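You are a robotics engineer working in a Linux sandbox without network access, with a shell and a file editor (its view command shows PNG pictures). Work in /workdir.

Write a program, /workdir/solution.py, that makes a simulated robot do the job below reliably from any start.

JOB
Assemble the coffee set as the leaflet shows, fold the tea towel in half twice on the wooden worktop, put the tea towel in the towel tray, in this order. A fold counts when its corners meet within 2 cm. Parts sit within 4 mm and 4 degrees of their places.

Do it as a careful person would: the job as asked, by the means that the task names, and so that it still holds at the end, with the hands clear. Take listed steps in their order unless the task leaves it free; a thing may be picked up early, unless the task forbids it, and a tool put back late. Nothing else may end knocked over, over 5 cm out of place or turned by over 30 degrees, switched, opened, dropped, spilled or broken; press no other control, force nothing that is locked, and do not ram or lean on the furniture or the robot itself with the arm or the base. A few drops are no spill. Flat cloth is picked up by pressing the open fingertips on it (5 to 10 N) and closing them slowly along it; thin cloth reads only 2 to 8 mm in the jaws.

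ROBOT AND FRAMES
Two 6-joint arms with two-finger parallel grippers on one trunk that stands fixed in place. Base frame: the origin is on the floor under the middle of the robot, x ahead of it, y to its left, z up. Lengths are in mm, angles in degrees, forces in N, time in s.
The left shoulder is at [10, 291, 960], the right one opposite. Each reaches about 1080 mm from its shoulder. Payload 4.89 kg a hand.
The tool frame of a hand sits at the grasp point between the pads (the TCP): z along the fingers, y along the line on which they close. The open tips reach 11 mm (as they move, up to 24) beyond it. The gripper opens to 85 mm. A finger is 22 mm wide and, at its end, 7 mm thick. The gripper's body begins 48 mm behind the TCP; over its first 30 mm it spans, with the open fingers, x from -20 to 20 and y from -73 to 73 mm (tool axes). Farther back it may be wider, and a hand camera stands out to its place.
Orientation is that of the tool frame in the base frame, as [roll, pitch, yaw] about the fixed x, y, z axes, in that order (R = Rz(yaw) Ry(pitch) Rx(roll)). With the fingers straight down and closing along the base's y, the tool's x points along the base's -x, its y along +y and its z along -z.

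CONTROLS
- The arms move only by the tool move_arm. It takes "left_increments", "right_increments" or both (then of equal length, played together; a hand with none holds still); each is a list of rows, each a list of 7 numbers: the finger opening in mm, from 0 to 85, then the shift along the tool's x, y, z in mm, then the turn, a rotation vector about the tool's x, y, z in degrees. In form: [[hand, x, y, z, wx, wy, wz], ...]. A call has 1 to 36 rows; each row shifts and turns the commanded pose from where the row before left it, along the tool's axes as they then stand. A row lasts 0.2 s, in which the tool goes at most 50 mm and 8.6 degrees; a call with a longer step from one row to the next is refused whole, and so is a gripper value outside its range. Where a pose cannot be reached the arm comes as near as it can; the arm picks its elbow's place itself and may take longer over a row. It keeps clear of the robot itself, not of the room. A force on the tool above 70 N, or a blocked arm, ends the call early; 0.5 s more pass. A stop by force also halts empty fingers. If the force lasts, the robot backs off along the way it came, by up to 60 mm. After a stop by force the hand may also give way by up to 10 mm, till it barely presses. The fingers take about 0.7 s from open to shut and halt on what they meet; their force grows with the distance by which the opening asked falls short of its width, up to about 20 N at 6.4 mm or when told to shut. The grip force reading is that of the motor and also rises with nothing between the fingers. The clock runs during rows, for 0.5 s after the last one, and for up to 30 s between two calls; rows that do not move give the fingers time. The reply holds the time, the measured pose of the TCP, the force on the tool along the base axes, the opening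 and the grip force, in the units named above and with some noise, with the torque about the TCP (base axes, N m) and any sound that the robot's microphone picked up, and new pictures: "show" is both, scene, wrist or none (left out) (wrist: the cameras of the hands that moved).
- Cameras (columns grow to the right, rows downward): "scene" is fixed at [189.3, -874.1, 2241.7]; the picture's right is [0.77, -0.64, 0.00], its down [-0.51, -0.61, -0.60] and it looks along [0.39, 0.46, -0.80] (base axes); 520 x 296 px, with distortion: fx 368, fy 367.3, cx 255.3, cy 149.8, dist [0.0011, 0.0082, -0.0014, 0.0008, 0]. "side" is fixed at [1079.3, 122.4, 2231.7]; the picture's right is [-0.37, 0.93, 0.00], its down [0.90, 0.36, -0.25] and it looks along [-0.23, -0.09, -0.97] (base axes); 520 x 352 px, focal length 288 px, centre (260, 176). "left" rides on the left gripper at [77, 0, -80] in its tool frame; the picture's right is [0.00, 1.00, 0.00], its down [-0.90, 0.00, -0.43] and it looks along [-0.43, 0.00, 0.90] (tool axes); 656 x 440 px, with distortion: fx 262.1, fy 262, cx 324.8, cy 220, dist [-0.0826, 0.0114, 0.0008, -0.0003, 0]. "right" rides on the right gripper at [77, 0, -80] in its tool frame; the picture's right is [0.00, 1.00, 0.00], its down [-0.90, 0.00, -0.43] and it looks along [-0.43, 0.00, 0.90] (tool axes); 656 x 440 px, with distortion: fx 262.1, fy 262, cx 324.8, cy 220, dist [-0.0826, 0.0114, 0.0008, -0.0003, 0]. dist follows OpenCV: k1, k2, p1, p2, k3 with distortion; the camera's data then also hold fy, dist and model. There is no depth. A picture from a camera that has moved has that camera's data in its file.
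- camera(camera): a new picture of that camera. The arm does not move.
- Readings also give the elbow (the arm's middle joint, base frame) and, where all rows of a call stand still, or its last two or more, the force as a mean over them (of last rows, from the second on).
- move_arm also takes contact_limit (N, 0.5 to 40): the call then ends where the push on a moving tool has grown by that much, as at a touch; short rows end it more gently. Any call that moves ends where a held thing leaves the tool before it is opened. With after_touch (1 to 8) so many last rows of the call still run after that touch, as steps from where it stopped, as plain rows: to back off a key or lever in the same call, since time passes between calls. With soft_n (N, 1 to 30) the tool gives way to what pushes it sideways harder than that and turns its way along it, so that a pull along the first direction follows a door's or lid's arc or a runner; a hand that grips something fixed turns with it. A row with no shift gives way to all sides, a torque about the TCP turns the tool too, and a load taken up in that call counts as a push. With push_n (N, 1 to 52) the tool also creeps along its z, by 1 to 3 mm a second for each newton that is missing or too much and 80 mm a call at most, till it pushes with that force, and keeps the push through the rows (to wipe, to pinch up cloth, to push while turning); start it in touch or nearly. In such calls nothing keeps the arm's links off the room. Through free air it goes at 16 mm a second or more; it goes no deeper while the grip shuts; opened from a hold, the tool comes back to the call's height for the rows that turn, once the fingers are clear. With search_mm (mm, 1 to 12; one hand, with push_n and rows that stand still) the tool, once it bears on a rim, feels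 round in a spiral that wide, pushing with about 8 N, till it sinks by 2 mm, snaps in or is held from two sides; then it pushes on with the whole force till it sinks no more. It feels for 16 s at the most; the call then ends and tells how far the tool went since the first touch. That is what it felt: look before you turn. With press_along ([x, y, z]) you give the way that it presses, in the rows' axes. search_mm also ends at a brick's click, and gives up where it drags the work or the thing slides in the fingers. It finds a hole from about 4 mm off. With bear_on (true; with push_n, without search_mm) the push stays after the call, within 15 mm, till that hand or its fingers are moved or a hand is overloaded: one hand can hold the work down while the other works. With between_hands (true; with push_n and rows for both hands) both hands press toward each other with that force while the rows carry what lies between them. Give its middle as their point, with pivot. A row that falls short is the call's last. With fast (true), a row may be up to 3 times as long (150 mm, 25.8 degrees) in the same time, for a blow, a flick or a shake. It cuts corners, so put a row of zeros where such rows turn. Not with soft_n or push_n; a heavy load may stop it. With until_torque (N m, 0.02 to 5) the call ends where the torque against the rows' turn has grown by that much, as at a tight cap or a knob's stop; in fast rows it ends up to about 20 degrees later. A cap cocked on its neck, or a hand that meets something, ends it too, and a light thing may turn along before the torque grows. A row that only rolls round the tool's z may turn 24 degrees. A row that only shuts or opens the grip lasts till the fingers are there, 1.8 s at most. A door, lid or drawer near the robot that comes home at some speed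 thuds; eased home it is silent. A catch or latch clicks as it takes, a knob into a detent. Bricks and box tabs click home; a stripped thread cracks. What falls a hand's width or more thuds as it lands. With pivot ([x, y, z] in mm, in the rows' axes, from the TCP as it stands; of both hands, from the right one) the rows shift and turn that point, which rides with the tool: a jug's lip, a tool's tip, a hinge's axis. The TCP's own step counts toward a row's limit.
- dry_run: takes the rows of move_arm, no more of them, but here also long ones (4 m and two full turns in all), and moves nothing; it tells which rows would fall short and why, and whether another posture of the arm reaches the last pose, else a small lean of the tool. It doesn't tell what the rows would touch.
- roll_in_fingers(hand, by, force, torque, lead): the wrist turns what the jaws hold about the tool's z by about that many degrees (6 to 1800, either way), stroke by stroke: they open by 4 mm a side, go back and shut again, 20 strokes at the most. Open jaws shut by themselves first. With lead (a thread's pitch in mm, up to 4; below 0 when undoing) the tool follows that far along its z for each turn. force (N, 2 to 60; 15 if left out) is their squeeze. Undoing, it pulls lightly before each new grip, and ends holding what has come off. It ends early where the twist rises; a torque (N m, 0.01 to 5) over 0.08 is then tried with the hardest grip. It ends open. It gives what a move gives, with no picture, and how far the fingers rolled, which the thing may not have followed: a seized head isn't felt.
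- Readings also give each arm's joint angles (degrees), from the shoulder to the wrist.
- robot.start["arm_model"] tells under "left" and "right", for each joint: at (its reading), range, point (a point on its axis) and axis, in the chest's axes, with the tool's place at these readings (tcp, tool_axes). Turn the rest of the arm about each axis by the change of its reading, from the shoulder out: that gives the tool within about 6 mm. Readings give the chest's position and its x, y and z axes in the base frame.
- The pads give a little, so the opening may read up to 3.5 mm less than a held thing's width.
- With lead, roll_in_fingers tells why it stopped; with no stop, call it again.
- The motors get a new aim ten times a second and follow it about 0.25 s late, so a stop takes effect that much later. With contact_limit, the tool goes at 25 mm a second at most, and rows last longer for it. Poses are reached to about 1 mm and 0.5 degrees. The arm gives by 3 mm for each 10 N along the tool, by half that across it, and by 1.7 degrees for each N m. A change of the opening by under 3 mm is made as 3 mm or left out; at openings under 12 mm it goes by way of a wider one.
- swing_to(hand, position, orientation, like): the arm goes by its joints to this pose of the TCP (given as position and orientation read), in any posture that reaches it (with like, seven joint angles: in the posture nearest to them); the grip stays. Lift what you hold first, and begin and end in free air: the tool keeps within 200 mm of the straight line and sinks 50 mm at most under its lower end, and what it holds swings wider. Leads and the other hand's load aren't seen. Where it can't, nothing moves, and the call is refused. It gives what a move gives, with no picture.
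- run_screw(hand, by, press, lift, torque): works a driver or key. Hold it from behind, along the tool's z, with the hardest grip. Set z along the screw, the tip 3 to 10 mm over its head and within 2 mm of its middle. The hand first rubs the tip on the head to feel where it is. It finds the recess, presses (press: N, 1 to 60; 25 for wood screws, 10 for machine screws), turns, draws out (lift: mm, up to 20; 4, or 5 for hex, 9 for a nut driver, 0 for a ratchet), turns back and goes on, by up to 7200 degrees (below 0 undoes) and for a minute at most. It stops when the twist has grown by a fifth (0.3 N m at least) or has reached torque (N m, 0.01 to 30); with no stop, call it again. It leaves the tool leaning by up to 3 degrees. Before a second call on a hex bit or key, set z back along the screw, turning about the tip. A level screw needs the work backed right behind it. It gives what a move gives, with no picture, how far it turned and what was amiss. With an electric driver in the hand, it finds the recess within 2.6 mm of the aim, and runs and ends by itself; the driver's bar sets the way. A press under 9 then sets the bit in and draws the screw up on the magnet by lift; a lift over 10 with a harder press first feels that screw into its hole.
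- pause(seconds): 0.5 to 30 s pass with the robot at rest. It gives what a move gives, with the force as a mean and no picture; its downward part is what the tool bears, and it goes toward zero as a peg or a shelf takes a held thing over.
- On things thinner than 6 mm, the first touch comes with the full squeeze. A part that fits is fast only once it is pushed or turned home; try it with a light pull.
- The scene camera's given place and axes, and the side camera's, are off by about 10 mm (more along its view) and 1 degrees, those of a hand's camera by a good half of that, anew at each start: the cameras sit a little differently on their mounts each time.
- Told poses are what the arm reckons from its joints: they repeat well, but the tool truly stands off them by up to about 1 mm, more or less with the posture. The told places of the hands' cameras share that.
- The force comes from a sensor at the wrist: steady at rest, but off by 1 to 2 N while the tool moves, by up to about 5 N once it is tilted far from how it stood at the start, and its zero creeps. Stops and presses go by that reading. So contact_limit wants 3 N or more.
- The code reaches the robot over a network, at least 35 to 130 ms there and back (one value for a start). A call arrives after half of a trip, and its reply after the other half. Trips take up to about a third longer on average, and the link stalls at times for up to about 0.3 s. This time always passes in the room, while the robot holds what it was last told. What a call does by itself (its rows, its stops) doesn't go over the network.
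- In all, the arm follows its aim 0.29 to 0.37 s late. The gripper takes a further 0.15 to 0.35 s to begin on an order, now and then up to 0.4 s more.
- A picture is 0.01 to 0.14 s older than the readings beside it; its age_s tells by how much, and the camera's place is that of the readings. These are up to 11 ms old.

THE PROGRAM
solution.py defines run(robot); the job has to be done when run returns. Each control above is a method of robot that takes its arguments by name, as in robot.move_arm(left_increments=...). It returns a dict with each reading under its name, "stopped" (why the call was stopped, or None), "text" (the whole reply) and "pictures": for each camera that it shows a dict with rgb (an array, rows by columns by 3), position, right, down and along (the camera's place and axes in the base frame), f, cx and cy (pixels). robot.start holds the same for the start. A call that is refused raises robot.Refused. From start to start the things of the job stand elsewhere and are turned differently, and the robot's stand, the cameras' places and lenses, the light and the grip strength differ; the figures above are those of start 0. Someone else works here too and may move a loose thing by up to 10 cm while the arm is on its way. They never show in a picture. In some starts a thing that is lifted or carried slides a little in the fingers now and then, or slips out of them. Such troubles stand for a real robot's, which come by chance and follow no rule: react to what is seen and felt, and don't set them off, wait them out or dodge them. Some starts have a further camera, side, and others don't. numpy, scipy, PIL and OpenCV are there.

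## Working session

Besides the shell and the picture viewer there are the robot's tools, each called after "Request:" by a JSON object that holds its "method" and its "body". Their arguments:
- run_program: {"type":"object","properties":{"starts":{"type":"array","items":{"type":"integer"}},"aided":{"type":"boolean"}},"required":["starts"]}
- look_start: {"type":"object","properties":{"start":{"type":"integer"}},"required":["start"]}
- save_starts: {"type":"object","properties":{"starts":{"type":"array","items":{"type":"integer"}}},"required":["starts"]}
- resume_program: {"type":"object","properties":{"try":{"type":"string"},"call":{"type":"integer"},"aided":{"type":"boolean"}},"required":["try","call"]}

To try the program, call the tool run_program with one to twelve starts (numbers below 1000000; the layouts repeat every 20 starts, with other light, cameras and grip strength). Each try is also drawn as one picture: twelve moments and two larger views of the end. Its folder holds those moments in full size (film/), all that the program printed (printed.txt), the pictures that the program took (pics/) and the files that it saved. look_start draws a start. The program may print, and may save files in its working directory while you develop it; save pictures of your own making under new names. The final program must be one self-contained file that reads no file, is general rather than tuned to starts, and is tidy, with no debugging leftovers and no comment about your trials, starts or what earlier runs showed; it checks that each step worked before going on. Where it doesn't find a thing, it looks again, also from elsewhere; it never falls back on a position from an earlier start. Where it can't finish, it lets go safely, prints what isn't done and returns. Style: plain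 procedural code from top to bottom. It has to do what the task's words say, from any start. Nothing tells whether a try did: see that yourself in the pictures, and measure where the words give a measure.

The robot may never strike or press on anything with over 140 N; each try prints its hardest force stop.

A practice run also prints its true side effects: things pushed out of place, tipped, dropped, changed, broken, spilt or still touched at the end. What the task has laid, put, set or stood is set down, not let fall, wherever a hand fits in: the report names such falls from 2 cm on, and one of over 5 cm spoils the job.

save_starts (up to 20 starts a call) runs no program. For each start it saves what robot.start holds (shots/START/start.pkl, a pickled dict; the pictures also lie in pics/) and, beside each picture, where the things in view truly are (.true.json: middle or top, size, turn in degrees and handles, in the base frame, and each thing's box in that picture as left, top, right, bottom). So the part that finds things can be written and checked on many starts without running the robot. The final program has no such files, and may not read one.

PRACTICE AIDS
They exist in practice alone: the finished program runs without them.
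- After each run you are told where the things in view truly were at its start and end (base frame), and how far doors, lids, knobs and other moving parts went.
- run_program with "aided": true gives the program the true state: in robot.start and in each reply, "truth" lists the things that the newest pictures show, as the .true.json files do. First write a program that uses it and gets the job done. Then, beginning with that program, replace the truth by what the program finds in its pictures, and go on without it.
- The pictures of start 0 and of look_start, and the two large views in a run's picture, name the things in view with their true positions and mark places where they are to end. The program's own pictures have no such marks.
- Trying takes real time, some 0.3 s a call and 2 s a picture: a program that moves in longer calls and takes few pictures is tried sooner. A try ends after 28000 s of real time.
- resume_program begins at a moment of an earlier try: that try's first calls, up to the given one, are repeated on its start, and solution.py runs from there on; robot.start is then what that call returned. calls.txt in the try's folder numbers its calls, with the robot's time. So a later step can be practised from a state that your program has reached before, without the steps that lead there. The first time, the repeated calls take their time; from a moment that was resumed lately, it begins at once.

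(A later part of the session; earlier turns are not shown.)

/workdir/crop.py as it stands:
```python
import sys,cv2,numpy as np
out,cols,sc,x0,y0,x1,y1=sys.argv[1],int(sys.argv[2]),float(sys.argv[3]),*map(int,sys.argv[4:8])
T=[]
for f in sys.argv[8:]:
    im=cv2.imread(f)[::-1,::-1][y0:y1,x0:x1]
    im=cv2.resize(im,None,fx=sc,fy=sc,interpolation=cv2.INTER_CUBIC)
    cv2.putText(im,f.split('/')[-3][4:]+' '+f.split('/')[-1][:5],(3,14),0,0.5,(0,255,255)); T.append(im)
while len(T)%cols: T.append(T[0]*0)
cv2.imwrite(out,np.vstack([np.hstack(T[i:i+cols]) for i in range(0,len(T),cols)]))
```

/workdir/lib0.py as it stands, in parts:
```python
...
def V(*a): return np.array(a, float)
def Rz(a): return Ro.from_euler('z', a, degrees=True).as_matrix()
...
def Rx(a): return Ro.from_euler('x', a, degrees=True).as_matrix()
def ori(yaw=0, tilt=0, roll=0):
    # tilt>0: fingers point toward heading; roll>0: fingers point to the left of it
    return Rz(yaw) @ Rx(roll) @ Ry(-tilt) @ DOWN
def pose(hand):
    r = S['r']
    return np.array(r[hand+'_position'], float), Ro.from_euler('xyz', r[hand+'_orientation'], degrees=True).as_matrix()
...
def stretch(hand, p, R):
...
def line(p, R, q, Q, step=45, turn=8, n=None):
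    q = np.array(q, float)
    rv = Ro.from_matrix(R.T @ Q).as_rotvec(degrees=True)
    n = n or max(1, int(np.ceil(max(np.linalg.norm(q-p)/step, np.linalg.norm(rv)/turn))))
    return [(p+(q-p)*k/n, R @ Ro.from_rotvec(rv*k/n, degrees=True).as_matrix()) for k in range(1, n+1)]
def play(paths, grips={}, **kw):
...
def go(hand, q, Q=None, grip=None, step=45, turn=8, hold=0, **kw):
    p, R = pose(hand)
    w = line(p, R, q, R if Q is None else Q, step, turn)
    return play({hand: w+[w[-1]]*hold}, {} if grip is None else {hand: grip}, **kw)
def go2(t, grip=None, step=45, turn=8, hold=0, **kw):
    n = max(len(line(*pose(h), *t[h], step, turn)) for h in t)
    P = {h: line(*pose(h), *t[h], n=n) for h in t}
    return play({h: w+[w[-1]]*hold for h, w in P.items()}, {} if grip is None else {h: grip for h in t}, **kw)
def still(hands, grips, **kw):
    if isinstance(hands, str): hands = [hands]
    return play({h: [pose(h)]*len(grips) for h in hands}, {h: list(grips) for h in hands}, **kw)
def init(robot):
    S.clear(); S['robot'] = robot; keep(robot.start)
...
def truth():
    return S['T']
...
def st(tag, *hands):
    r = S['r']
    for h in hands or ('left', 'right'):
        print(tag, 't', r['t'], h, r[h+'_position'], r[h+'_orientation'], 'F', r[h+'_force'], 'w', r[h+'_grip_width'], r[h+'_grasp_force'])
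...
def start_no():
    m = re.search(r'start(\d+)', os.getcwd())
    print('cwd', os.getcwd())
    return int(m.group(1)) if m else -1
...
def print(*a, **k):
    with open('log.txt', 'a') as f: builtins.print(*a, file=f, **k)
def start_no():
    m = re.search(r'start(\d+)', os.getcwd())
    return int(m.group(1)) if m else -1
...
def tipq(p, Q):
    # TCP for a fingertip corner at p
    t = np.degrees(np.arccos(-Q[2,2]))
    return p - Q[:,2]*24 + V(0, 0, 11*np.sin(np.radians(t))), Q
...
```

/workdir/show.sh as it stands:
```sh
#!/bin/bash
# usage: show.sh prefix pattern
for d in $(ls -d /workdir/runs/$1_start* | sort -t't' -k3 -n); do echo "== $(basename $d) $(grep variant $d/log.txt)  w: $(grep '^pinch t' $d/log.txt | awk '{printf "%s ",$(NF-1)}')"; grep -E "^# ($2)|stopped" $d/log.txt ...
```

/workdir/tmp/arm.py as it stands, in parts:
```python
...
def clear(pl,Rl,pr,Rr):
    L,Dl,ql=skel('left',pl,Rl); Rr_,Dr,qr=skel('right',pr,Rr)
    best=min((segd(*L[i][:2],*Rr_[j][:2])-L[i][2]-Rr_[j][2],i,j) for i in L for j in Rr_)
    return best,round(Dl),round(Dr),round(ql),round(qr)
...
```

```bash
cd /workdir && for s in 2 22 42 62 82 102 122 142; do head -1 runs/013_start$s/log.txt; grep -E '^(press|close)' runs/013_start$s/log.txt | awk '{printf "z%s Fz%s w%s | ", $7,$14,$16}'; echo; done; F=""; for s in 22 42 122 102; do F="$F $(ls runs/013_start$s/pics/*left.png | tail -7 | sed -n '1p;3p;4p;5p;7p')"; done; python3 crop.py tmp/a.png 5 2.8 265 150 385 240 $F
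```

```text
# variant 0 14 0 0 8
z945.0] Fz0.1] w24.0 | z941.0] Fz0.3] w17.9 | z939.2] Fz0.1] w12.0 | z936.2] Fz9.9] w6.1 | z936.3] Fz6.7] w0.0 | 
# variant 1 22 0 0 8
z944.8] Fz-0.6] w32.0 | z942.4] Fz-0.3] w24.0 | z939.1] Fz-0.5] w16.0 | z935.9] Fz9.2] w6.1 | z935.7] Fz8.9] w0.0 | 
# variant 2 32 0 0 8
z934.3] Fz7.0] w42.2 | z935.6] Fz8.3] w30.4 | z936.1] Fz8.5] w21.3 | z936.3] Fz7.9] w11.8 | z936.4] Fz7.2] w4.6 | 
# variant 3 10 8 0 8
z935.9] Fz3.3] w21.2 | z936.1] Fz8.0] w15.5 | z936.1] Fz9.1] w9.7 | z936.0] Fz7.8] w5.7 | z935.9] Fz7.6] w2.1 | 
# variant 4 20 8 0 8
z935.4] Fz8.1] w30.3 | z936.2] Fz9.6] w22.8 | z936.2] Fz8.3] w12.9 | z936.2] Fz7.4] w8.2 | z936.0] Fz6.9] w2.7 | 
# variant 5 22 4 1 8
z935.5] Fz3.7] w31.9 | z935.9] Fz9.4] w22.3 | z936.0] Fz8.8] w15.2 | z936.0] Fz8.9] w8.7 | z936.0] Fz8.9] w4.0 | 
# variant 6 22 4 -1 8
z935.8] Fz0.7] w32.3 | z935.5] Fz8.8] w22.7 | z936.0] Fz7.6] w16.0 | z935.7] Fz9.3] w9.6 | z936.3] Fz8.5] w3.8 | 
# variant 7 18 4 0 20
z934.5] Fz18.2] w28.8 | z935.4] Fz20.4] w21.6 | z935.9] Fz21.1] w12.1 | z935.6] Fz19.4] w7.9 | z935.4] Fz20.1] w2.9 | 
```

View /workdir/tmp/a.png

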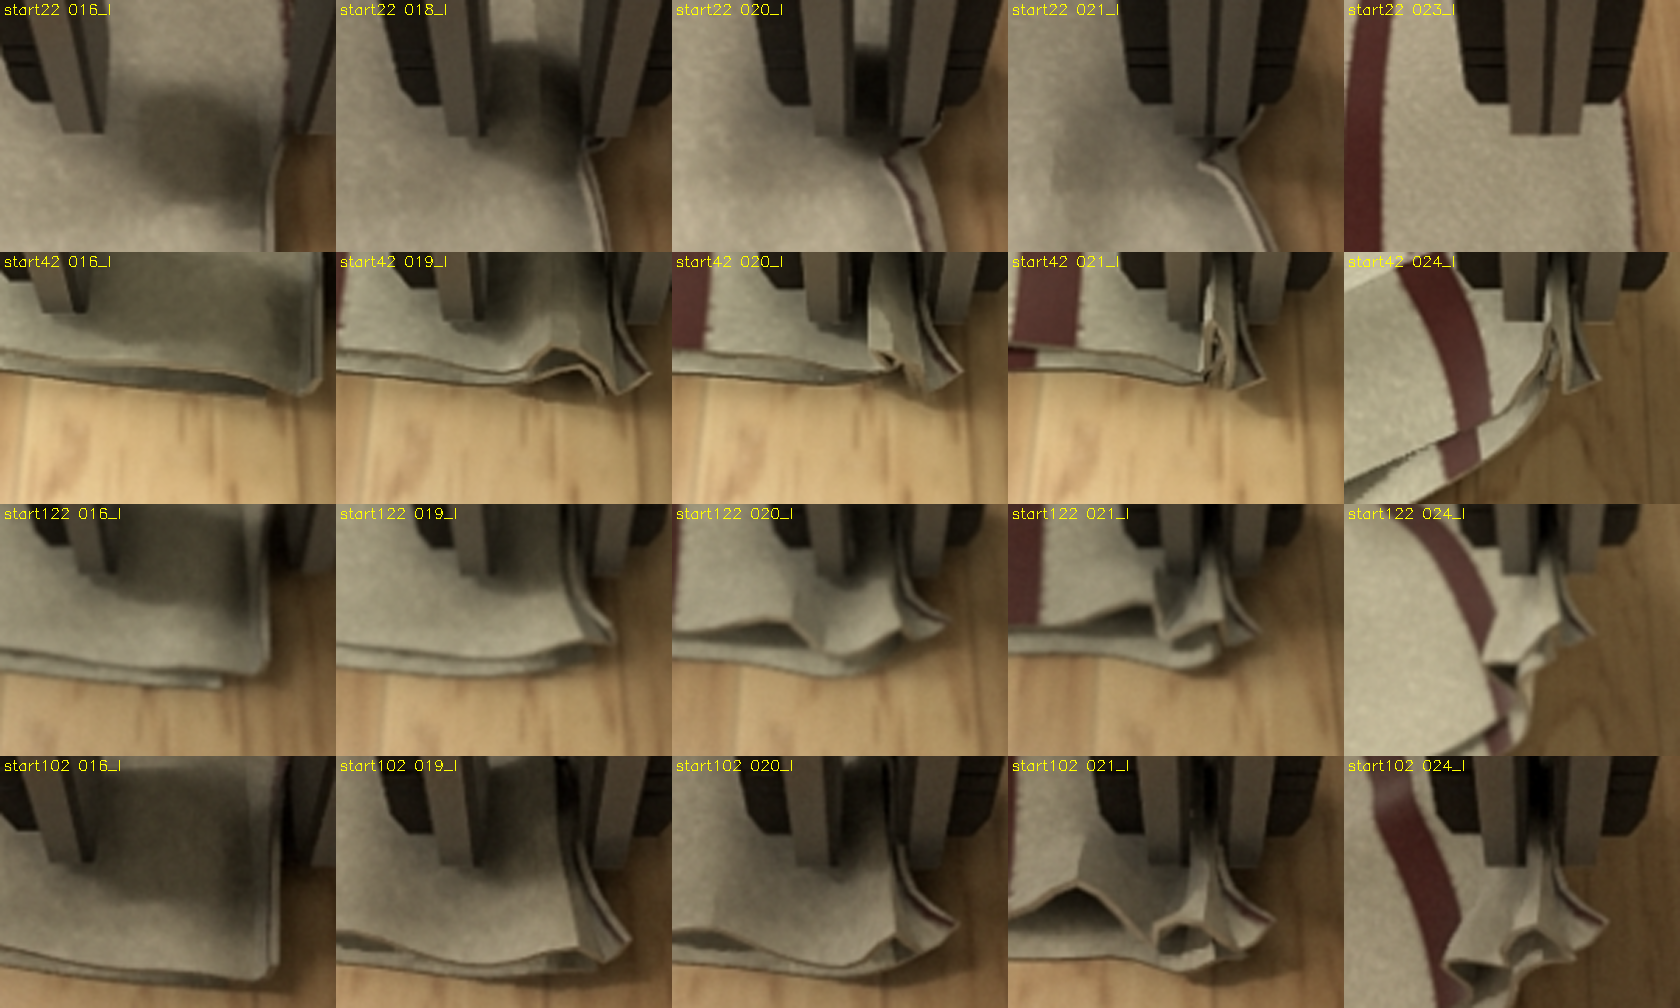

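```bash
cd /workdir && cat tmp/lay2.py | head -20; cat tmp/arm.py; python3 - <<'EOF'
import sys; sys.path.insert(0,'/workdir/tmp')
import json,glob,numpy as np
for s in range(20):
    T={}
    for f in glob.glob(f'/workdir/shots/{s}/pics/*.true.json'):
        d=json.load(open(f))
        for t in (d if isinstance(d,list) else d.get('things',[])): T[t['name']]=t
    b=T['serving board']; c=np.array(T['tea towel']['own_corners']); tr=T['towel tray']; w=T['wooden worktop']
    a=np.radians(b['yaw']); bc=b.get('centre',b.get('middle'))
    hy=80*abs(np.sin(a))+44*abs(np.cos(a)); hx=80*abs(np.cos(a))+44*abs(np.sin(a))
    print(s,'edge',w['top'][0]-298,'towel x0 %d yR %d yL %d'%(c[0][0],c[0][1],c[3][1]),'board x %d..%d ymax %d yaw %d'%(bc[0]-hx,bc[0]+hx,bc[1]+hy,b['yaw']),'tray',[int(v) for v in tr.get('top',tr.get('centre'))[:2]])
EOF
```

```text
import json,glob,numpy as np,cv2,pickle
def truth(s):
    T={}
    for f in glob.glob(f'/workdir/shots/{s}/pics/*.true.json'):
        d=json.load(open(f))
        for t in (d if isinstance(d,list) else d.get('things',d.get('truth',[]))): T[t['name']]=t
    return T
if __name__=='__main__':
  tiles=[]
  for s in range(20):
    T=truth(s)
    im=np.full((260,480,3),255,np.uint8)
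    P=lambda x,y:(int((800-y)/3),int((1250-x)/3))
    def rect(c,sz,yaw,col):
        a=np.radians(yaw);u=np.array([np.cos(a),np.sin(a)]);v=np.array([-u[1],u[0]])
        pts=[P(*(np.array(c[:2])+i*u*sz[0]/2+j*v*sz[1]/2)) for i,j in[(1,1),(1,-1),(-1,-1),(-1,1)]]
        cv2.polylines(im,[np.array(pts)],True,col)
    for k,t in T.items():
        if k=='tea towel': cv2.polylines(im,[np.array([P(*c[:2]) for c in t['own_corners']])],True,(0,0,255))
        elif 'top' in t: rect(t['top'],t['size'],t['yaw'],(0,140,0) if 'tray' in k else (150,150,150))
import numpy as np, sys
sys.path.insert(0,'/workdir')
from lib0 import V,Rx,Ry,Rz,ori,stretch,DOWN
from scipy.spatial.transform import Rotation as Ro
def skel(hand,p,R):
    side = 1 if hand=='left' else -1
    B=V(60,420*side,960)
    z=R[:,2]
    W=p-242*z
    w=W-B; d=np.hypot(w[0],w[1])
    b=np.arctan2(w[1],w[0])+side*np.arcsin(134/d)
    u=V(np.cos(b),np.sin(b),0); a=V(-np.sin(b),np.cos(b),0)
    v=np.cross(z,a); v/=np.linalg.norm(v)
    W2=W-100*v; W1=W2+side*127*a
    r=(W1-B)@u; h=W1[2]-960; D=np.hypot(r,h)
    ang=np.arctan2(h,r)+np.arccos(np.clip((425**2+D*D-392**2)/(2*425*D),-1,1))
    E=B-side*7*a+425*(np.cos(ang)*u+V(0,0,np.sin(ang)))
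    caps={'fore':(E,W1,40),'w1':(W1+side*20*a,W1-side*120*a,42),'w2':(W2-10*v,W2+110*v,42),'w3':(W-20*z,W+60*z,42),
      'grip':(p-150*z,p-75*z,40),'fing':(p-60*z-45*R[:,1],p-60*z+45*R[:,1],18),'tip':(p-50*z,p+14*z,14),
      'cam':(p+R@V(77,-12,-88),p+R@V(77,12,-88),20),'upper':(B-side*138*a,E-side*131*a,55)}
    # joint6
    x=R[:,0]
    q6=np.degrees(np.arctan2(np.cross(-v,x)@z,(-v)@x))
    return caps,D,q6
def segd(a,b,c,d):
    s=np.linspace(0,1,25)[:,None]
    P=a+(b-a)*s; e=d-c
    t=np.clip((P-c)@e/(e@e),0,1)[:,None]
    return np.linalg.norm(P-(c+t*e),axis=1).min()
def clear(pl,Rl,pr,Rr):
    L,Dl,ql=skel('left',pl,Rl); Rr_,Dr,qr=skel('right',pr,Rr)
    best=min((segd(*L[i][:2],*Rr_[j][:2])-L[i][2]-Rr_[j][2],i,j) for i in L for j in Rr_)
    return best,round(Dl),round(Dr),round(ql),round(qr)
def E(o): return Ro.from_euler('xyz',o,degrees=True).as_matrix()
if __name__=='__main__':
    print(clear(V(755.3,280.6,1001.2),E([-179.8,-3.1,-5.1]),V(627.8,228.6,1011.6),E([-179.5,17.3,-179.3])))
    print(clear(V(750.7,275.4,1038.1),E([180,-2.8,-5.5]),V(625.2,227.7,1043.6),E([179.7,18.1,180])))
    print(clear(V(755,-8.7,1015.9),E([-179.7,-2.1,-26.9]),V(644,-93,987),E([179.8,19.9,180])))
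    print(clear(V(458.9,121.4,1197.3),ori(),V(376.6,-662.1,1145.6),ori()))
0 edge 592.0 towel x0 720 yR -110 yL 292 board x 737..842 ymax -287 yaw -84 tray [823, 460]
1 edge 592.0 towel x0 650 yR -93 yL 310 board x 779..867 ymax -256 yaw -90 tray [769, 494]
2 edge 592.0 towel x0 659 yR -161 yL 241 board x 686..787 ymax -311 yaw -85 tray [803, 401]
3 edge 592.0 towel x0 712 yR -54 yL 348 board x 753..916 ymax -416 yaw 2 tray [860, 504]
4 edge 592.0 towel x0 712 yR -104 yL 298 board x 781..942 ymax -306 yaw 1 tray [819, 444]
5 edge 592.0 towel x0 712 yR -54 yL 348 board x 683..774 ymax -87 yaw 91 tray [758, 507]
6 edge 592.0 towel x0 712 yR -104 yL 298 board x 739..850 ymax -278 yaw -99 tray [762, 459]
7 edge 592.0 towel x0 712 yR -54 yL 348 board x 717..816 ymax -282 yaw -86 tray [760, 500]
8 edge 592.0 towel x0 708 yR -71 yL 332 board x 657..782 ymax -247 yaw -104 tray [751, 505]
9 edge 642.0 towel x0 762 yR -104 yL 298 board x 771..938 ymax -347 yaw 175 tray [811, 447]
10 edge 592.0 towel x0 712 yR -54 yL 348 board x 605..784 ymax -245 yaw -161 tray [801, 493]
11 edge 642.0 towel x0 762 yR -104 yL 298 board x 687..860 ymax -280 yaw 169 tray [885, 462]
12 edge 592.0 towel x0 712 yR -4 yL 398 board x 721..902 ymax -209 yaw 22 tray [817, 559]
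13 edge 592.0 towel x0 712 yR -54 yL 348 board x 750..847 ymax -168 yaw -87 tray [814, 500]
14 edge 592.0 towel x0 708 yR -58 yL 344 board x 779..958 ymax -255 yaw 18 tray [766, 503]
15 edge 592.0 towel x0 712 yR -104 yL 298 board x 820..947 ymax -151 yaw 105 tray [777, 450]
16 edge 592.0 towel x0 712 yR -54 yL 348 board x 741..829 ymax -245 yaw -90 tray [792, 507]
17 edge 592.0 towel x0 723 yR -19 yL 384 board x 642..783 ymax -134 yaw 112 tray [765, 560]
18 edge 592.0 towel x0 712 yR -54 yL 348 board x 693..862 ymax -272 yaw 173 tray [782, 502]
19 edge 592.0 towel x0 749 yR 34 yL 437 board x 741..829 ymax -145 yaw -90 tray [797, 598]
```

```bash
cd /workdir && cat >> lib0.py <<'EOF'
def edge_x(): return truth()['wooden worktop']['top'][0]-298
def settle(H, opening, push=8):
    for _ in range(4):
        r = still(H, [opening]*4, push_n=push)
        if all(r[h+'_force'][2] > push-3 for h in H): break
    return r
def pinchd(H, opening, push=8, show='none', n=6, shift=None):
    settle(H, opening, push)
    g = list(np.linspace(opening, 0, n+1))[1:] + [0]*4
    P = {}
    for h in H:
        p, R = pose(h)
        s = V(0,0,0) if shift is None else shift
        P[h] = [(p + s*(opening-g[k])/2 + R[:,0]*0.15*(-1)**k, R) for k in range(len(g))]
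    r = play(P, {h: g for h in H}, push_n=push, show=show); st('pinch', *H)
    return r
def tow2(tag):
    t = truth()['tea towel']
    c = np.array(t['own_corners'])
    d = {f'{a}{b}': np.linalg.norm((c[a]-c[b])[:2]) for a, b in [(0,1),(3,2),(0,3),(1,2),(0,2),(1,3)]}
    f = lambda a, b: '(%+d,%+d,%d)' % (*(c[a]-c[b])[:2], c[a][2]-910)
    if d['03'] > 300: rel = 'c1%s c3(%d,%d,%d) c2-c3%s' % (f(1,0), c[3][0]-edge_x(), c[3][1], c[3][2]-910, f(2,3))
    else: rel = ' '.join('c%d%s' % (k, f(k,0)) for k in (1, 2, 3))
    print('#', tag, 'c0(%d,%d,%d)' % (c[0][0]-edge_x(), c[0][1], c[0][2]-910), rel, 'top', int(t['top_z']-910), 'max %.0f' % (max(d.values()) if d['03'] < 300 else max(d['01'], d['32'])))
    return c
def lean(hand, p, yaw, lim=800):
    side = 1 if hand == 'right' else -1
    for t in range(0, 40, 2):
        Q = Rx(side*t) @ ori(yaw)
        if stretch(hand, tipq(p, Q)[0], Q) < lim: break
    return Q
def dragF(ov, yR):
    c = tow2('start')
    H = ('left', 'right'); Q = {'left': ori(90), 'right': ori(-90)}
    a = {'right': c[0]+V(30,30,0), 'left': c[3]+V(30,-30,0)}
    go2({h: (a[h]+V(0,0,150), Q[h]) for h in H}, grip=0)
    go2({h: (a[h]+V(0,0,27), Q[h]) for h in H}, step=30)
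    settle(H, 0, 6)
    d = {'right': V(edge_x()-ov-c[0][0], yR-c[0][1], 0), 'left': V(edge_x()-ov-c[3][0], yR-c[0][1], 0)}
    n = int(np.linalg.norm(d['left'])/12)+1
    play({h: line(*pose(h), pose(h)[0]+d[h], Q[h], n=n) for h in H}, push_n=6); st('drag')
    go2({h: (pose(h)[0]+V(0,0,70), Q[h]) for h in H}, show='wrist', grip=0)
    return tow2('drag')
def fold1F(c, depth=22, opening=36, inset=16, rel=25, bias=0):
    H = ('left', 'right')
    dx = depth - opening/2
    a = {'right': c[1]+V(-dx, inset, 0), 'left': c[2]+V(-dx, -inset, 0)}
    Q = {'left': lean('left', a['left']+V(0,0,30), 90), 'right': lean('right', a['right']+V(0,0,30), -90)}
    go2({h: tipq(a[h]+V(-40,0,50), Q[h]) for h in H}, grip=opening)
    go2({h: tipq(a[h]+V(0,0,3), Q[h]) for h in H}, step=20)
    pinchd(H, opening, show='wrist'); c = tow2('pinch1')
    b = {'right': c[0]*V(1,1,0)+V(rel, inset-bias, 911), 'left': c[3]*V(1,1,0)+V(rel, -inset-bias, 911)}
    def arc(h, s, hi=105):
        t = np.pi*s
        m = (a[h]+b[h])/2; e = (b[h]-a[h])/2
        Qe = ori(90 if h == 'left' else -90)
        return tipq(m - e*np.cos(t) + V(0,0,7+hi*np.sin(t)), line(V(0,0,0), Q[h], V(0,0,0), Qe, n=100)[int(99*max(0, 2*s-1))][1])
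    play({h: [arc(h, s) for s in np.linspace(0.04, 0.98, 22)] for h in H})
    still(H, [30])
    go2({h: (pose(h)[0]+V(-15,0,100), pose(h)[1]) for h in H}, step=20, show='wrist')
    return tow2('fold1')
def fold2F(c, tilt=70, ins=14, sd=16, yaw=180, hi=125, rel=0, zr=934, gap=2, sins=16):
    E = edge_x()
    H = ['left', 'right']
    QR = lambda s: ori(0, tilt) @ Rz(-90+180*s)
    QL = lambda s: ori(-90+yaw*s)
    yl = min(c[2][1], c[3][1])
    aR = V(E-gap, yl-ins, 914)
    z = QR(0)[:,2]
    so = sd+14
    sx = (c[2][0]+c[3][0])/2+151
    aL = V(sx-sd+so/2, yl-sins+3, 911)
    R = lambda p, s=0: (p-24*QR(s)[:,2], QR(s))
    go2({'left': (aL+V(0,0,130), QL(0)), 'right': R(aR+V(-70,-150,90))}, grip=46); st('pre')
    go('right', *R(aR-z*45), show='wrist'); st('pre', 'right')
    go('right', *R(aR), step=10, contact_limit=6, show='wrist'); st('in', 'right')
    still(['right'], [34, 22, 12, 0, 0, 0], show='wrist'); st('pinch', 'right'); c = tow2('face')
    go('left', aL+V(0,0,50), grip=so); go('left', aL+V(0,0,28), step=12, show='wrist')
    pinchd(['left'], so, show='wrist', shift=V(-1,0,0)); c = tow2('spine')
    a = {'left': pose('left')[0]*V(1,1,0)+V(0,0,911), 'right': aR}
    yr = (c[0][1]+c[1][1])/2; yl = (c[2][1]+c[3][1])/2
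    dx = (c[0][0]+c[1][0]-c[2][0]-c[3][0])/2
    b = {'left': V(a['left'][0]+dx, yr+(yl-a['left'][1])+rel, 926), 'right': V(aR[0]+dx, yr+(yl-aR[1])+rel, zr)}
    def arc(h, s):
        t = np.pi*s
        m = (a[h]+b[h])/2; e = (b[h]-a[h])/2
        p = m - e*np.cos(t) + V(0,0,hi*np.sin(t))
        return R(p, s) if h == 'right' else (p+V(0,0,24), QL(s))
    play({h: [arc(h, s) for s in np.linspace(0.02, 0.5, 17)] for h in H}, show='both'); st('mid'); tow2('mid')
    play({h: [arc(h, s) for s in np.linspace(0.53, 1, 17)] for h in H}, show='wrist'); st('down'); c = tow2('down2')
    still(['left'], [26]); go('left', pose('left')[0]+V(0,0,110), step=20)
    still(['right'], [16]); go('right', pose('right')[0]-z*50, step=10, show='wrist')
    go2({'right': (V(450,-250,1050), ori(0,30)), 'left': (V(E+80,yr+90,1070), ori())}, grip=50, show='wrist')
    return tow2('fold2')
EOF
cat > body.py <<'EOF'
def run(robot):
    init(robot)
    v = (start_no()//20) % 6
    ov, tilt, sd, yaw = [(15,70,16,180), (20,70,16,180), (15,80,22,180), (12,60,12,180), (20,80,16,0), (25,70,22,90)][v]
    print('# variant', v, ov, tilt, sd, yaw)
    c = dragF(ov, -110)
    c = fold1F(c)
    c = fold2F(c, tilt=tilt, sd=sd, yaw=yaw)
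EOF
cat lib0.py body.py > solution.py; python3 - <<'EOF'
import sys; sys.path.insert(0,'/workdir/tmp')
from arm import *
for tilt in (60,70,80):
  for s in np.linspace(0,1,7):
    y=90+190*np.cos(np.pi*s); z=915+125*np.sin(np.pi*s)
    QR=ori(0,tilt)@Rz(-90+180*s); QL=ori(-90+180*s)
    print(tilt,round(s,2),clear(V(715,y,z+24),QL,V(590,y,z)-24*QR[:,2],QR))
EOF
```

```text
60 0.0 ((np.float64(86.75032903556566), 'fing', 'tip'), 599, 677, 89, -53)
60 0.17 ((np.float64(93.35261352236012), 'fing', 'tip'), 630, 659, 57, -24)
60 0.33 ((np.float64(92.31971825927958), 'cam', 'tip'), 669, 606, 21, 3)
60 0.5 ((np.float64(86.99484522385717), 'cam', 'tip'), 711, 530, -16, 28)
60 0.67 ((np.float64(92.31971825927958), 'cam', 'tip'), 746, 450, -53, 52)
60 0.83 ((np.float64(93.35261352236012), 'fing', 'tip'), 764, 387, -88, 77)
60 1.0 ((np.float64(86.75032903556566), 'fing', 'tip'), 758, 362, -119, 106)
70 0.0 ((np.float64(88.35328974510972), 'fing', 'tip'), 599, 686, 89, -61)
70 0.17 ((np.float64(94.90718657896522), 'fing', 'tip'), 630, 663, 57, -32)
70 0.33 ((np.float64(94.01603752769597), 'cam', 'tip'), 669, 605, 21, -5)
70 0.5 ((np.float64(88.81685468576758), 'cam', 'tip'), 711, 525, -16, 21)
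70 0.67 ((np.float64(94.01603752769597), 'cam', 'tip'), 746, 444, -53, 46)
70 0.83 ((np.float64(94.90718657896522), 'fing', 'tip'), 764, 384, -88, 73)
70 1.0 ((np.float64(88.35328974510972), 'fing', 'tip'), 758, 368, -119, 101)
80 0.0 ((np.float64(89.81938871271309), 'fing', 'tip'), 599, 711, 89, -74)
80 0.17 ((np.float64(96.31961258014283), 'fing', 'tip'), 630, 683, 57, -45)
80 0.33 ((np.float64(95.66288587000494), 'cam', 'tip'), 669, 619, 21, -16)
80 0.5 ((np.float64(90.51684032659116), 'cam', 'tip'), 711, 535, -16, 11)
80 0.67 ((np.float64(95.66288587000494), 'cam', 'tip'), 746, 453, -53, 39)
80 0.83 ((np.float64(96.31961258014283), 'fing', 'tip'), 764, 397, -88, 67)
80 1.0 ((np.float64(89.81938871271309), 'fing', 'tip'), 758, 387, -119, 96)
```

Request:
{"method": "run_program", "body": {"starts": [6,26,46,66,86,106], "aided": true}}

```text
start 6: the program crashed; ended at 43 s after 21 calls; force stops 0; side effects: tea towel is still touched; picture: runs/014_start6/film.png
truly, at the start (base frame, mm): serving board middle [795.0, -364.0, 916.0], turned -99.0 degrees; tasting glass middle [906.0, -289.0, 945.0], turned -164.0 degrees; filter saucer middle [816.0, -512.0, 919.0], turned 9.0 degrees; filter chamber middle [808.0, -159.0, 936.0], turned 131.0 degrees; filter press middle [692.0, -501.0, 931.0], turned 27.0 degrees; filter lid middle [898.0, -374.0, 923.0], turned -174.0 degrees; milk pot middle [658.0, -427.0, 932.0], turned -5.0 degrees; tea towel middle [870.0, 101.0, 911.0], its own corners [[712.0, -104.0, 911.0], [1013.0, -107.0, 911.0], [1022.0, 296.0, 911.0], [721.0, 298.0, 911.0]], 100% lying open; wooden worktop top [890.0, -9.0, 910.0], turned -90.0 degrees; towel tray top [762.0, 459.0, 914.0], turned -91.0 degrees
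truly, at the end (base frame, mm): serving board middle [795.0, -364.0, 916.0], turned -99.0 degrees; tasting glass middle [906.0, -289.0, 945.0], turned -164.0 degrees; filter saucer middle [816.0, -512.0, 919.0], turned 9.0 degrees; filter chamber middle [808.0, -159.0, 936.0], turned 131.0 degrees; filter press middle [692.0, -501.0, 931.0], turned 27.0 degrees; filter lid middle [898.0, -374.0, 923.0], turned -174.0 degrees; milk pot middle [658.0, -427.0, 932.0], turned -5.0 degrees; tea towel middle [663.0, 107.0, 913.0], its own corners [[602.0, -101.0, 911.0], [615.0, -101.0, 922.0], [583.0, 297.0, 921.0], [592.0, 301.0, 911.0]], 51% lying open; wooden worktop top [890.0, -9.0, 910.0], turned -90.0 degrees; towel tray top [762.0, 459.0, 914.0], turned -91.0 degrees; towel tray middle [762.0, 459.0, 925.0], turned -91.0 degrees; top sink unit drawer middle [822.0, -154.0, 777.0], slid to 0.0 (shut 0.0, open 475.0); washing-up liquid middle [1120.0, 380.0, 1022.0], turned -90.0 degrees
truly, parts that move: top sink unit drawer slides from 0 (shut) to 475 (open) mm: 0 at the start, 0 to 0 on the way, 0 at the end; second sink unit drawer slides from 0 (shut) to 475 (open) mm: 0 at the start, 0 to 0 on the way, 0 at the end
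Traceback (most recent call last):
  File "solution.py", line 423, in run
    c = fold2F(c, tilt=tilt, sd=sd, yaw=yaw)
  File "solution.py", line 410, in fold2F
    play({h: [arc(h, s) for s in np.linspace(0.02, 0.5, 17)] for h in H}, show='both'); st('mid'); tow2('mid')
    ~~~~^^^^^^^^^^^^^^^^^^^^^^^^^^^^^^^^^^^^^^^^^^^^^^^^^^^^^^^^^^^^^^^^^^^^^^^^^^^^^^
  File "solution.py", line 52, in play
    r = keep(S['robot'].move_arm(**args, **k))
             ~~~~~~~~~~~~~~~~~~~^^^^^^^^^^^^^
Refused: row 1 steps farther than a row can; nothing moved

start 26: the program crashed; ended at 43 s after 21 calls; force stops 0; side effects: tea towel is still touched; picture: runs/014_start26/film.png
truly, at the start (base frame, mm): serving board middle [795.0, -364.0, 916.0], turned -99.0 degrees; tasting glass middle [906.0, -289.0, 945.0], turned -164.0 degrees; filter saucer middle [816.0, -512.0, 919.0], turned 9.0 degrees; filter chamber middle [808.0, -159.0, 936.0], turned 131.0 degrees; filter press middle [692.0, -501.0, 931.0], turned 27.0 degrees; filter lid middle [898.0, -374.0, 923.0], turned -174.0 degrees; milk pot middle [658.0, -427.0, 932.0], turned -5.0 degrees; tea towel middle [870.0, 101.0, 911.0], its own corners [[712.0, -104.0, 911.0], [1013.0, -107.0, 911.0], [1022.0, 296.0, 911.0], [721.0, 298.0, 911.0]], 100% lying open; wooden worktop top [890.0, -9.0, 910.0], turned -90.0 degrees; towel tray top [762.0, 459.0, 914.0], turned -91.0 degrees
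truly, at the end (base frame, mm): serving board middle [795.0, -364.0, 916.0], turned -99.0 degrees; tasting glass middle [906.0, -289.0, 945.0], turned -164.0 degrees; filter saucer middle [816.0, -512.0, 919.0], turned 9.0 degrees; filter chamber middle [808.0, -159.0, 936.0], turned 131.0 degrees; filter press middle [692.0, -501.0, 931.0], turned 27.0 degrees; filter lid middle [898.0, -374.0, 923.0], turned -174.0 degrees; milk pot middle [658.0, -427.0, 932.0], turned -5.0 degrees; tea towel middle [658.0, 105.0, 913.0], its own corners [[598.0, -103.0, 911.0], [610.0, -102.0, 922.0], [578.0, 296.0, 921.0], [587.0, 299.0, 911.0]], 51% lying open; wooden worktop top [890.0, -9.0, 910.0], turned -90.0 degrees; towel tray top [762.0, 459.0, 914.0], turned -91.0 degrees; towel tray middle [762.0, 459.0, 925.0], turned -91.0 degrees; top sink unit drawer middle [822.0, -154.0, 777.0], slid to 0.0 (shut 0.0, open 475.0); washing-up liquid middle [1120.0, 380.0, 1022.0], turned -90.0 degrees
truly, parts that move: top sink unit drawer slides from 0 (shut) to 475 (open) mm: 0 at the start, 0 to 0 on the way, 0 at the end; second sink unit drawer slides from 0 (shut) to 475 (open) mm: 0 at the start, 0 to 0 on the way, 0 at the end
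Traceback (most recent call last):
  File "solution.py", line 423, in run
    c = fold2F(c, tilt=tilt, sd=sd, yaw=yaw)
  File "solution.py", line 410, in fold2F
    play({h: [arc(h, s) for s in np.linspace(0.02, 0.5, 17)] for h in H}, show='both'); st('mid'); tow2('mid')
    ~~~~^^^^^^^^^^^^^^^^^^^^^^^^^^^^^^^^^^^^^^^^^^^^^^^^^^^^^^^^^^^^^^^^^^^^^^^^^^^^^^
  File "solution.py", line 52, in play
    r = keep(S['robot'].move_arm(**args, **k))
             ~~~~~~~~~~~~~~~~~~~^^^^^^^^^^^^^
Refused: row 1 steps farther than a row can; nothing moved

start 46: the program crashed; ended at 43 s after 21 calls; force stops 0; side effects: tea towel is still touched; picture: runs/014_start46/film.png
truly, at the start (base frame, mm): serving board middle [795.0, -364.0, 916.0], turned -99.0 degrees; tasting glass middle [906.0, -289.0, 945.0], turned -164.0 degrees; filter saucer middle [816.0, -512.0, 919.0], turned 9.0 degrees; filter chamber middle [808.0, -159.0, 936.0], turned 131.0 degrees; filter press middle [692.0, -501.0, 931.0], turned 27.0 degrees; filter lid middle [898.0, -374.0, 923.0], turned -174.0 degrees; milk pot middle [658.0, -427.0, 932.0], turned -5.0 degrees; tea towel middle [870.0, 101.0, 911.0], its own corners [[712.0, -104.0, 911.0], [1013.0, -107.0, 911.0], [1022.0, 296.0, 911.0], [721.0, 298.0, 911.0]], 100% lying open; wooden worktop top [890.0, -9.0, 910.0], turned -90.0 degrees; towel tray top [762.0, 459.0, 914.0], turned -91.0 degrees
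truly, at the end (base frame, mm): serving board middle [795.0, -364.0, 916.0], turned -99.0 degrees; tasting glass middle [906.0, -289.0, 945.0], turned -164.0 degrees; filter saucer middle [816.0, -512.0, 919.0], turned 9.0 degrees; filter chamber middle [808.0, -159.0, 936.0], turned 131.0 degrees; filter press middle [692.0, -501.0, 931.0], turned 27.0 degrees; filter lid middle [898.0, -374.0, 923.0], turned -174.0 degrees; milk pot middle [658.0, -427.0, 932.0], turned -5.0 degrees; tea towel middle [660.0, 99.0, 913.0], its own corners [[600.0, -109.0, 911.0], [611.0, -108.0, 922.0], [579.0, 290.0, 921.0], [587.0, 293.0, 911.0]], 51% lying open; wooden worktop top [890.0, -9.0, 910.0], turned -90.0 degrees; towel tray top [762.0, 459.0, 914.0], turned -91.0 degrees; towel tray middle [762.0, 459.0, 925.0], turned -91.0 degrees; top sink unit drawer middle [822.0, -154.0, 777.0], slid to 0.0 (shut 0.0, open 475.0); washing-up liquid middle [1120.0, 380.0, 1022.0], turned -90.0 degrees
truly, parts that move: top sink unit drawer slides from 0 (shut) to 475 (open) mm: 0 at the start, 0 to 0 on the way, 0 at the end; second sink unit drawer slides from 0 (shut) to 475 (open) mm: 0 at the start, 0 to 0 on the way, 0 at the end
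Traceback (most recent call last):
  File "solution.py", line 423, in run
    c = fold2F(c, tilt=tilt, sd=sd, yaw=yaw)
  File "solution.py", line 410, in fold2F
    play({h: [arc(h, s) for s in np.linspace(0.02, 0.5, 17)] for h in H}, show='both'); st('mid'); tow2('mid')
    ~~~~^^^^^^^^^^^^^^^^^^^^^^^^^^^^^^^^^^^^^^^^^^^^^^^^^^^^^^^^^^^^^^^^^^^^^^^^^^^^^^
  File "solution.py", line 52, in play
    r = keep(S['robot'].move_arm(**args, **k))
             ~~~~~~~~~~~~~~~~~~~^^^^^^^^^^^^^
Refused: row 1 steps farther than a row can; nothing moved

start 66: the program crashed; ended at 43 s after 21 calls; force stops 0; side effects: tea towel is still touched; picture: runs/014_start66/film.png
truly, at the start (base frame, mm): serving board middle [795.0, -364.0, 916.0], turned -99.0 degrees; tasting glass middle [906.0, -289.0, 945.0], turned -164.0 degrees; filter saucer middle [816.0, -512.0, 919.0], turned 9.0 degrees; filter chamber middle [808.0, -159.0, 936.0], turned 131.0 degrees; filter press middle [692.0, -501.0, 931.0], turned 27.0 degrees; filter lid middle [898.0, -374.0, 923.0], turned -174.0 degrees; milk pot middle [658.0, -427.0, 932.0], turned -5.0 degrees; tea towel middle [870.0, 101.0, 911.0], its own corners [[712.0, -104.0, 911.0], [1013.0, -107.0, 911.0], [1022.0, 296.0, 911.0], [721.0, 298.0, 911.0]], 100% lying open; wooden worktop top [890.0, -9.0, 910.0], turned -90.0 degrees; towel tray top [762.0, 459.0, 914.0], turned -91.0 degrees
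truly, at the end (base frame, mm): serving board middle [795.0, -364.0, 916.0], turned -99.0 degrees; tasting glass middle [906.0, -289.0, 945.0], turned -164.0 degrees; filter saucer middle [816.0, -512.0, 919.0], turned 9.0 degrees; filter chamber middle [808.0, -159.0, 936.0], turned 131.0 degrees; filter press middle [692.0, -501.0, 931.0], turned 27.0 degrees; filter lid middle [898.0, -374.0, 923.0], turned -174.0 degrees; milk pot middle [658.0, -427.0, 932.0], turned -5.0 degrees; tea towel middle [665.0, 102.0, 913.0], its own corners [[604.0, -105.0, 911.0], [619.0, -106.0, 921.0], [583.0, 292.0, 920.0], [591.0, 296.0, 911.0]], 52% lying open; wooden worktop top [890.0, -9.0, 910.0], turned -90.0 degrees; towel tray top [762.0, 459.0, 914.0], turned -91.0 degrees; towel tray middle [762.0, 459.0, 925.0], turned -91.0 degrees; top sink unit drawer middle [822.0, -154.0, 777.0], slid to 0.0 (shut 0.0, open 475.0); washing-up liquid middle [1120.0, 380.0, 1022.0], turned -90.0 degrees
truly, parts that move: top sink unit drawer slides from 0 (shut) to 475 (open) mm: 0 at the start, 0 to 0 on the way, 0 at the end; second sink unit drawer slides from 0 (shut) to 475 (open) mm: 0 at the start, 0 to 0 on the way, 0 at the end
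Traceback (most recent call last):
  File "solution.py", line 423, in run
    c = fold2F(c, tilt=tilt, sd=sd, yaw=yaw)
  File "solution.py", line 410, in fold2F
    play({h: [arc(h, s) for s in np.linspace(0.02, 0.5, 17)] for h in H}, show='both'); st('mid'); tow2('mid')
    ~~~~^^^^^^^^^^^^^^^^^^^^^^^^^^^^^^^^^^^^^^^^^^^^^^^^^^^^^^^^^^^^^^^^^^^^^^^^^^^^^^
  File "solution.py", line 52, in play
    r = keep(S['robot'].move_arm(**args, **k))
             ~~~~~~~~~~~~~~~~~~~^^^^^^^^^^^^^
Refused: row 1 steps farther than a row can; nothing moved

start 86: the program crashed; ended at 43 s after 21 calls; force stops 0; side effects: tea towel is still touched; picture: runs/014_start86/film.png
truly, at the start (base frame, mm): serving board middle [795.0, -364.0, 916.0], turned -99.0 degrees; tasting glass middle [906.0, -289.0, 945.0], turned -164.0 degrees; filter saucer middle [816.0, -512.0, 919.0], turned 9.0 degrees; filter chamber middle [808.0, -159.0, 936.0], turned 131.0 degrees; filter press middle [692.0, -501.0, 931.0], turned 27.0 degrees; filter lid middle [898.0, -374.0, 923.0], turned -174.0 degrees; milk pot middle [658.0, -427.0, 932.0], turned -5.0 degrees; tea towel middle [870.0, 101.0, 911.0], its own corners [[712.0, -104.0, 911.0], [1013.0, -107.0, 911.0], [1022.0, 296.0, 911.0], [721.0, 298.0, 911.0]], 100% lying open; wooden worktop top [890.0, -9.0, 910.0], turned -90.0 degrees; towel tray top [762.0, 459.0, 914.0], turned -91.0 degrees
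truly, at the end (base frame, mm): serving board middle [795.0, -364.0, 916.0], turned -99.0 degrees; tasting glass middle [906.0, -289.0, 945.0], turned -164.0 degrees; filter saucer middle [816.0, -512.0, 919.0], turned 9.0 degrees; filter chamber middle [808.0, -159.0, 936.0], turned 131.0 degrees; filter press middle [692.0, -501.0, 931.0], turned 27.0 degrees; filter lid middle [898.0, -374.0, 923.0], turned -174.0 degrees; milk pot middle [658.0, -427.0, 932.0], turned -5.0 degrees; tea towel middle [656.0, 98.0, 913.0], its own corners [[594.0, -109.0, 911.0], [606.0, -109.0, 922.0], [575.0, 288.0, 920.0], [585.0, 292.0, 911.0]], 52% lying open; wooden worktop top [890.0, -9.0, 910.0], turned -90.0 degrees; towel tray top [762.0, 459.0, 914.0], turned -91.0 degrees; towel tray middle [762.0, 459.0, 925.0], turned -91.0 degrees; top sink unit drawer middle [822.0, -154.0, 777.0], slid to 0.0 (shut 0.0, open 475.0); washing-up liquid middle [1120.0, 380.0, 1022.0], turned -90.0 degrees
truly, parts that move: top sink unit drawer slides from 0 (shut) to 475 (open) mm: 0 at the start, 0 to 0 on the way, 0 at the end; second sink unit drawer slides from 0 (shut) to 475 (open) mm: 0 at the start, 0 to 0 on the way, 0 at the end
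Traceback (most recent call last):
  File "solution.py", line 423, in run
    c = fold2F(c, tilt=tilt, sd=sd, yaw=yaw)
  File "solution.py", line 410, in fold2F
    play({h: [arc(h, s) for s in np.linspace(0.02, 0.5, 17)] for h in H}, show='both'); st('mid'); tow2('mid')
    ~~~~^^^^^^^^^^^^^^^^^^^^^^^^^^^^^^^^^^^^^^^^^^^^^^^^^^^^^^^^^^^^^^^^^^^^^^^^^^^^^^
  File "solution.py", line 52, in play
    r = keep(S['robot'].move_arm(**args, **k))
             ~~~~~~~~~~~~~~~~~~~^^^^^^^^^^^^^
Refused: row 1 steps farther than a row can; nothing moved

start 106: the program crashed; ended at 49 s after 21 calls; force stops 0; side effects: tea towel is still touched; picture: runs/014_start106/film.png
truly, at the start (base frame, mm): serving board middle [795.0, -364.0, 916.0], turned -99.0 degrees; tasting glass middle [906.0, -289.0, 945.0], turned -164.0 degrees; filter saucer middle [816.0, -512.0, 919.0], turned 9.0 degrees; filter chamber middle [808.0, -159.0, 936.0], turned 131.0 degrees; filter press middle [692.0, -501.0, 931.0], turned 27.0 degrees; filter lid middle [898.0, -374.0, 923.0], turned -174.0 degrees; milk pot middle [658.0, -427.0, 932.0], turned -5.0 degrees; tea towel middle [870.0, 101.0, 911.0], its own corners [[712.0, -104.0, 911.0], [1013.0, -107.0, 911.0], [1022.0, 296.0, 911.0], [721.0, 298.0, 911.0]], 100% lying open; wooden worktop top [890.0, -9.0, 910.0], turned -90.0 degrees; towel tray top [762.0, 459.0, 914.0], turned -91.0 degrees
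truly, at the end (base frame, mm): serving board middle [795.0, -364.0, 916.0], turned -99.0 degrees; tasting glass middle [906.0, -289.0, 945.0], turned -164.0 degrees; filter saucer middle [816.0, -512.0, 919.0], turned 9.0 degrees; filter chamber middle [808.0, -159.0, 936.0], turned 131.0 degrees; filter press middle [692.0, -501.0, 931.0], turned 27.0 degrees; filter lid middle [898.0, -374.0, 923.0], turned -174.0 degrees; milk pot middle [658.0, -427.0, 932.0], turned -5.0 degrees; tea towel middle [649.0, 100.0, 913.0], its own corners [[589.0, -109.0, 911.0], [600.0, -107.0, 922.0], [569.0, 290.0, 920.0], [577.0, 293.0, 911.0]], 51% lying open; wooden worktop top [890.0, -9.0, 910.0], turned -90.0 degrees; towel tray top [762.0, 459.0, 914.0], turned -91.0 degrees; towel tray middle [762.0, 459.0, 925.0], turned -91.0 degrees; top sink unit drawer middle [822.0, -154.0, 777.0], slid to 0.0 (shut 0.0, open 475.0); washing-up liquid middle [1120.0, 380.0, 1022.0], turned -90.0 degrees
truly, parts that move: top sink unit drawer slides from 0 (shut) to 475 (open) mm: 0 at the start, 0 to 0 on the way, 0 at the end; second sink unit drawer slides from 0 (shut) to 475 (open) mm: 0 at the start, 0 to 0 on the way, 0 at the end
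Traceback (most recent call last):
  File "solution.py", line 423, in run
    c = fold2F(c, tilt=tilt, sd=sd, yaw=yaw)
  File "solution.py", line 410, in fold2F
    play({h: [arc(h, s) for s in np.linspace(0.02, 0.5, 17)] for h in H}, show='both'); st('mid'); tow2('mid')
    ~~~~^^^^^^^^^^^^^^^^^^^^^^^^^^^^^^^^^^^^^^^^^^^^^^^^^^^^^^^^^^^^^^^^^^^^^^^^^^^^^^
  File "solution.py", line 52, in play
    r = keep(S['robot'].move_arm(**args, **k))
             ~~~~~~~~~~~~~~~~~~~^^^^^^^^^^^^^
Refused: row 1 steps farther than a row can; nothing moved
```

```bash
cd /workdir; ./show.sh 014 'drag|pinch1|fold1|face|spine|mid|down2|fold2'
```

```text
== 014_start6 # variant 0 15 70 16 180  w: 2.5 2.2 0.0 3.2 
# drag c0(-14,-111,1) c1(+301,+5,1) c3(-16,291,1) c2-c3(+301,+6,1) top 3 max 301
# pinch1 c0(2,-111,1) c1(+282,+7,1) c3(0,291,1) c2-c3(+282,+5,1) top 10 max 282
# fold1 c0(0,-111,1) c1(+13,+0,12) c3(2,291,1) c2-c3(-7,-3,12) top 16 max 13
# face c0(0,-111,1) c1(+13,+0,12) c3(2,291,1) c2-c3(-7,-3,12) top 16 max 13
# spine c0(10,-101,1) c1(+13,+0,12) c3(0,301,1) c2-c3(-9,-4,11) top 17 max 13
== 014_start26 # variant 1 20 70 16 180  w: 1.9 1.9 0.0 2.4 
# drag c0(-19,-111,1) c1(+301,+4,1) c3(-20,290,1) c2-c3(+300,+6,1) top 3 max 301
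# pinch1 c0(-3,-112,1) c1(+281,+7,1) c3(-4,290,1) c2-c3(+281,+5,1) top 11 max 281
# fold1 c0(-5,-113,1) c1(+13,+1,12) c3(-2,290,1) c2-c3(-7,-3,11) top 15 max 13
# face c0(-5,-113,1) c1(+13,+1,12) c3(-2,290,1) c2-c3(-7,-3,11) top 15 max 13
# spine c0(6,-103,1) c1(+12,+1,12) c3(-5,299,1) c2-c3(-9,-3,11) top 16 max 12
== 014_start46 # variant 2 15 80 22 180  w: 1.9 1.9 0.0 5.9 
# drag c0(-15,-112,1) c1(+302,+5,1) c3(-16,290,1) c2-c3(+301,+6,1) top 3 max 302
# pinch1 c0(2,-112,1) c1(+281,+6,1) c3(0,290,1) c2-c3(+281,+4,1) top 10 max 281
# fold1 c0(1,-112,1) c1(+11,+0,12) c3(2,290,1) c2-c3(-7,-3,11) top 15 max 11
# face c0(1,-112,1) c1(+11,+0,12) c3(2,290,1) c2-c3(-7,-3,11) top 15 max 11
# spine c0(8,-109,1) c1(+11,+1,12) c3(-5,293,1) c2-c3(-8,-3,11) top 20 max 11
== 014_start66 # variant 3 12 60 12 180  w: 1.9 1.9 0.0 1.9 
# drag c0(-11,-111,1) c1(+302,+5,1) c3(-12,291,1) c2-c3(+301,+6,1) top 3 max 302
# pinch1 c0(6,-112,1) c1(+282,+8,2) c3(4,291,1) c2-c3(+281,+4,1) top 10 max 282
# fold1 c0(3,-112,1) c1(+15,-2,11) c3(5,289,1) c2-c3(-8,-4,10) top 15 max 15
# face c0(3,-112,1) c1(+15,-2,11) c3(5,289,1) c2-c3(-8,-4,10) top 15 max 15
# spine c0(12,-105,1) c1(+15,-1,11) c3(-1,296,1) c2-c3(-8,-4,10) top 16 max 15
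== 014_start86 # variant 4 20 80 16 0  w: 1.9 1.9 0.0 3.2 
# drag c0(-19,-111,1) c1(+302,+5,1) c3(-20,291,1) c2-c3(+301,+6,1) top 2 max 302
# pinch1 c0(-2,-113,1) c1(+281,+7,2) c3(-4,290,1) c2-c3(+282,+4,1) top 10 max 282
# fold1 c0(-4,-112,1) c1(+12,-1,12) c3(-2,290,1) c2-c3(-9,-4,11) top 16 max 12
# face c0(-4,-112,1) c1(+12,-1,12) c3(-2,290,1) c2-c3(-9,-4,11) top 16 max 12
# spine c0(2,-109,1) c1(+12,+0,12) c3(-7,292,1) c2-c3(-10,-4,10) top 18 max 12
== 014_start106 # variant 5 25 70 22 90  w: 2.3 2.0 0.0 4.0 
# drag c0(-25,-111,-1) c1(+301,+3,1) c3(-25,291,1) c2-c3(+301,+4,1) top 3 max 301
# pinch1 c0(-9,-112,1) c1(+281,+5,1) c3(-9,290,1) c2-c3(+282,+3,1) top 10 max 282
# fold1 c0(-11,-112,1) c1(+11,+1,12) c3(-8,290,1) c2-c3(-4,-2,12) top 16 max 11
# face c0(-11,-112,1) c1(+11,+1,12) c3(-8,290,1) c2-c3(-4,-2,12) top 16 max 11
# spine c0(-3,-109,1) c1(+11,+2,12) c3(-15,293,1) c2-c3(-8,-3,10) top 19 max 11
```

```bash
cd /workdir && cat runs/014_start106/log.txt | cut -c1-150 | tail -12; tail -12 runs/014_start106/calls.txt | cut -c1-250
```

```text
pinch t 25.1 left [863.4, 278.7, 934.6] [-179.9, 0.0, -90.1] F [-0.6, 0.1, 8.3] w 2.3 12.0
pinch t 25.1 right [863.8, -91.5, 936.5] [179.8, 0.1, 90.2] F [0.0, 0.1, 8.4] w 2.0 26.3
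# pinch1 c0(-9,-112,1) c1(+281,+5,1) c3(-9,290,1) c2-c3(+282,+3,1) top 10 max 282
# fold1 c0(-11,-112,1) c1(+11,+1,12) c3(-8,290,1) c2-c3(-4,-2,12) top 16 max 11
pre t 37.3 left [653.7, 275.1, 1043.2] [-179.8, -0.3, -168.4] F [0.1, 0.7, 0.5] w 46.4 0.0
pre t 37.3 right [556.6, -10.0, 1031.0] [-157.8, -32.6, 23.1] F [-0.8, -1.4, 0.4] w 46.1 0.0
pre t 38.2 right [556.8, -10.1, 1031.1] [-157.9, -32.6, 23.1] F [-0.9, -1.3, 0.5] w 46.1 0.0
in t 39.1 right [556.8, -10.1, 1030.8] [-157.4, -33.0, 22.9] F [-0.8, -1.6, 0.4] w 46.1 0.0
pinch t 41.9 right [557.2, -10.1, 1030.3] [-157.4, -33.0, 22.9] F [-1.0, -1.7, 0.7] w 0.0 19.9
# face c0(-11,-112,1) c1(+11,+1,12) c3(-8,290,1) c2-c3(-4,-2,12) top 16 max 11
pinch t 48.5 left [711.0, 275.0, 935.4] [179.9, -0.2, -168.2] F [-0.7, 0.2, 7.1] w 4.0 3.3
# spine c0(-3,-109,1) c1(+11,+2,12) c3(-15,293,1) c2-c3(-8,-3,10) top 19 max 11
9 25.1 s move_arm
10 31.1 s move_arm
11 32.6 s move_arm
12 34.5 s move_arm
13 37.3 s move_arm
14 38.2 s move_arm
15 39.1 s move_arm
16 41.9 s move_arm
17 43.2 s move_arm
18 44.3 s move_arm
19 45.8 s move_arm
20 48.5 s move_arm
```

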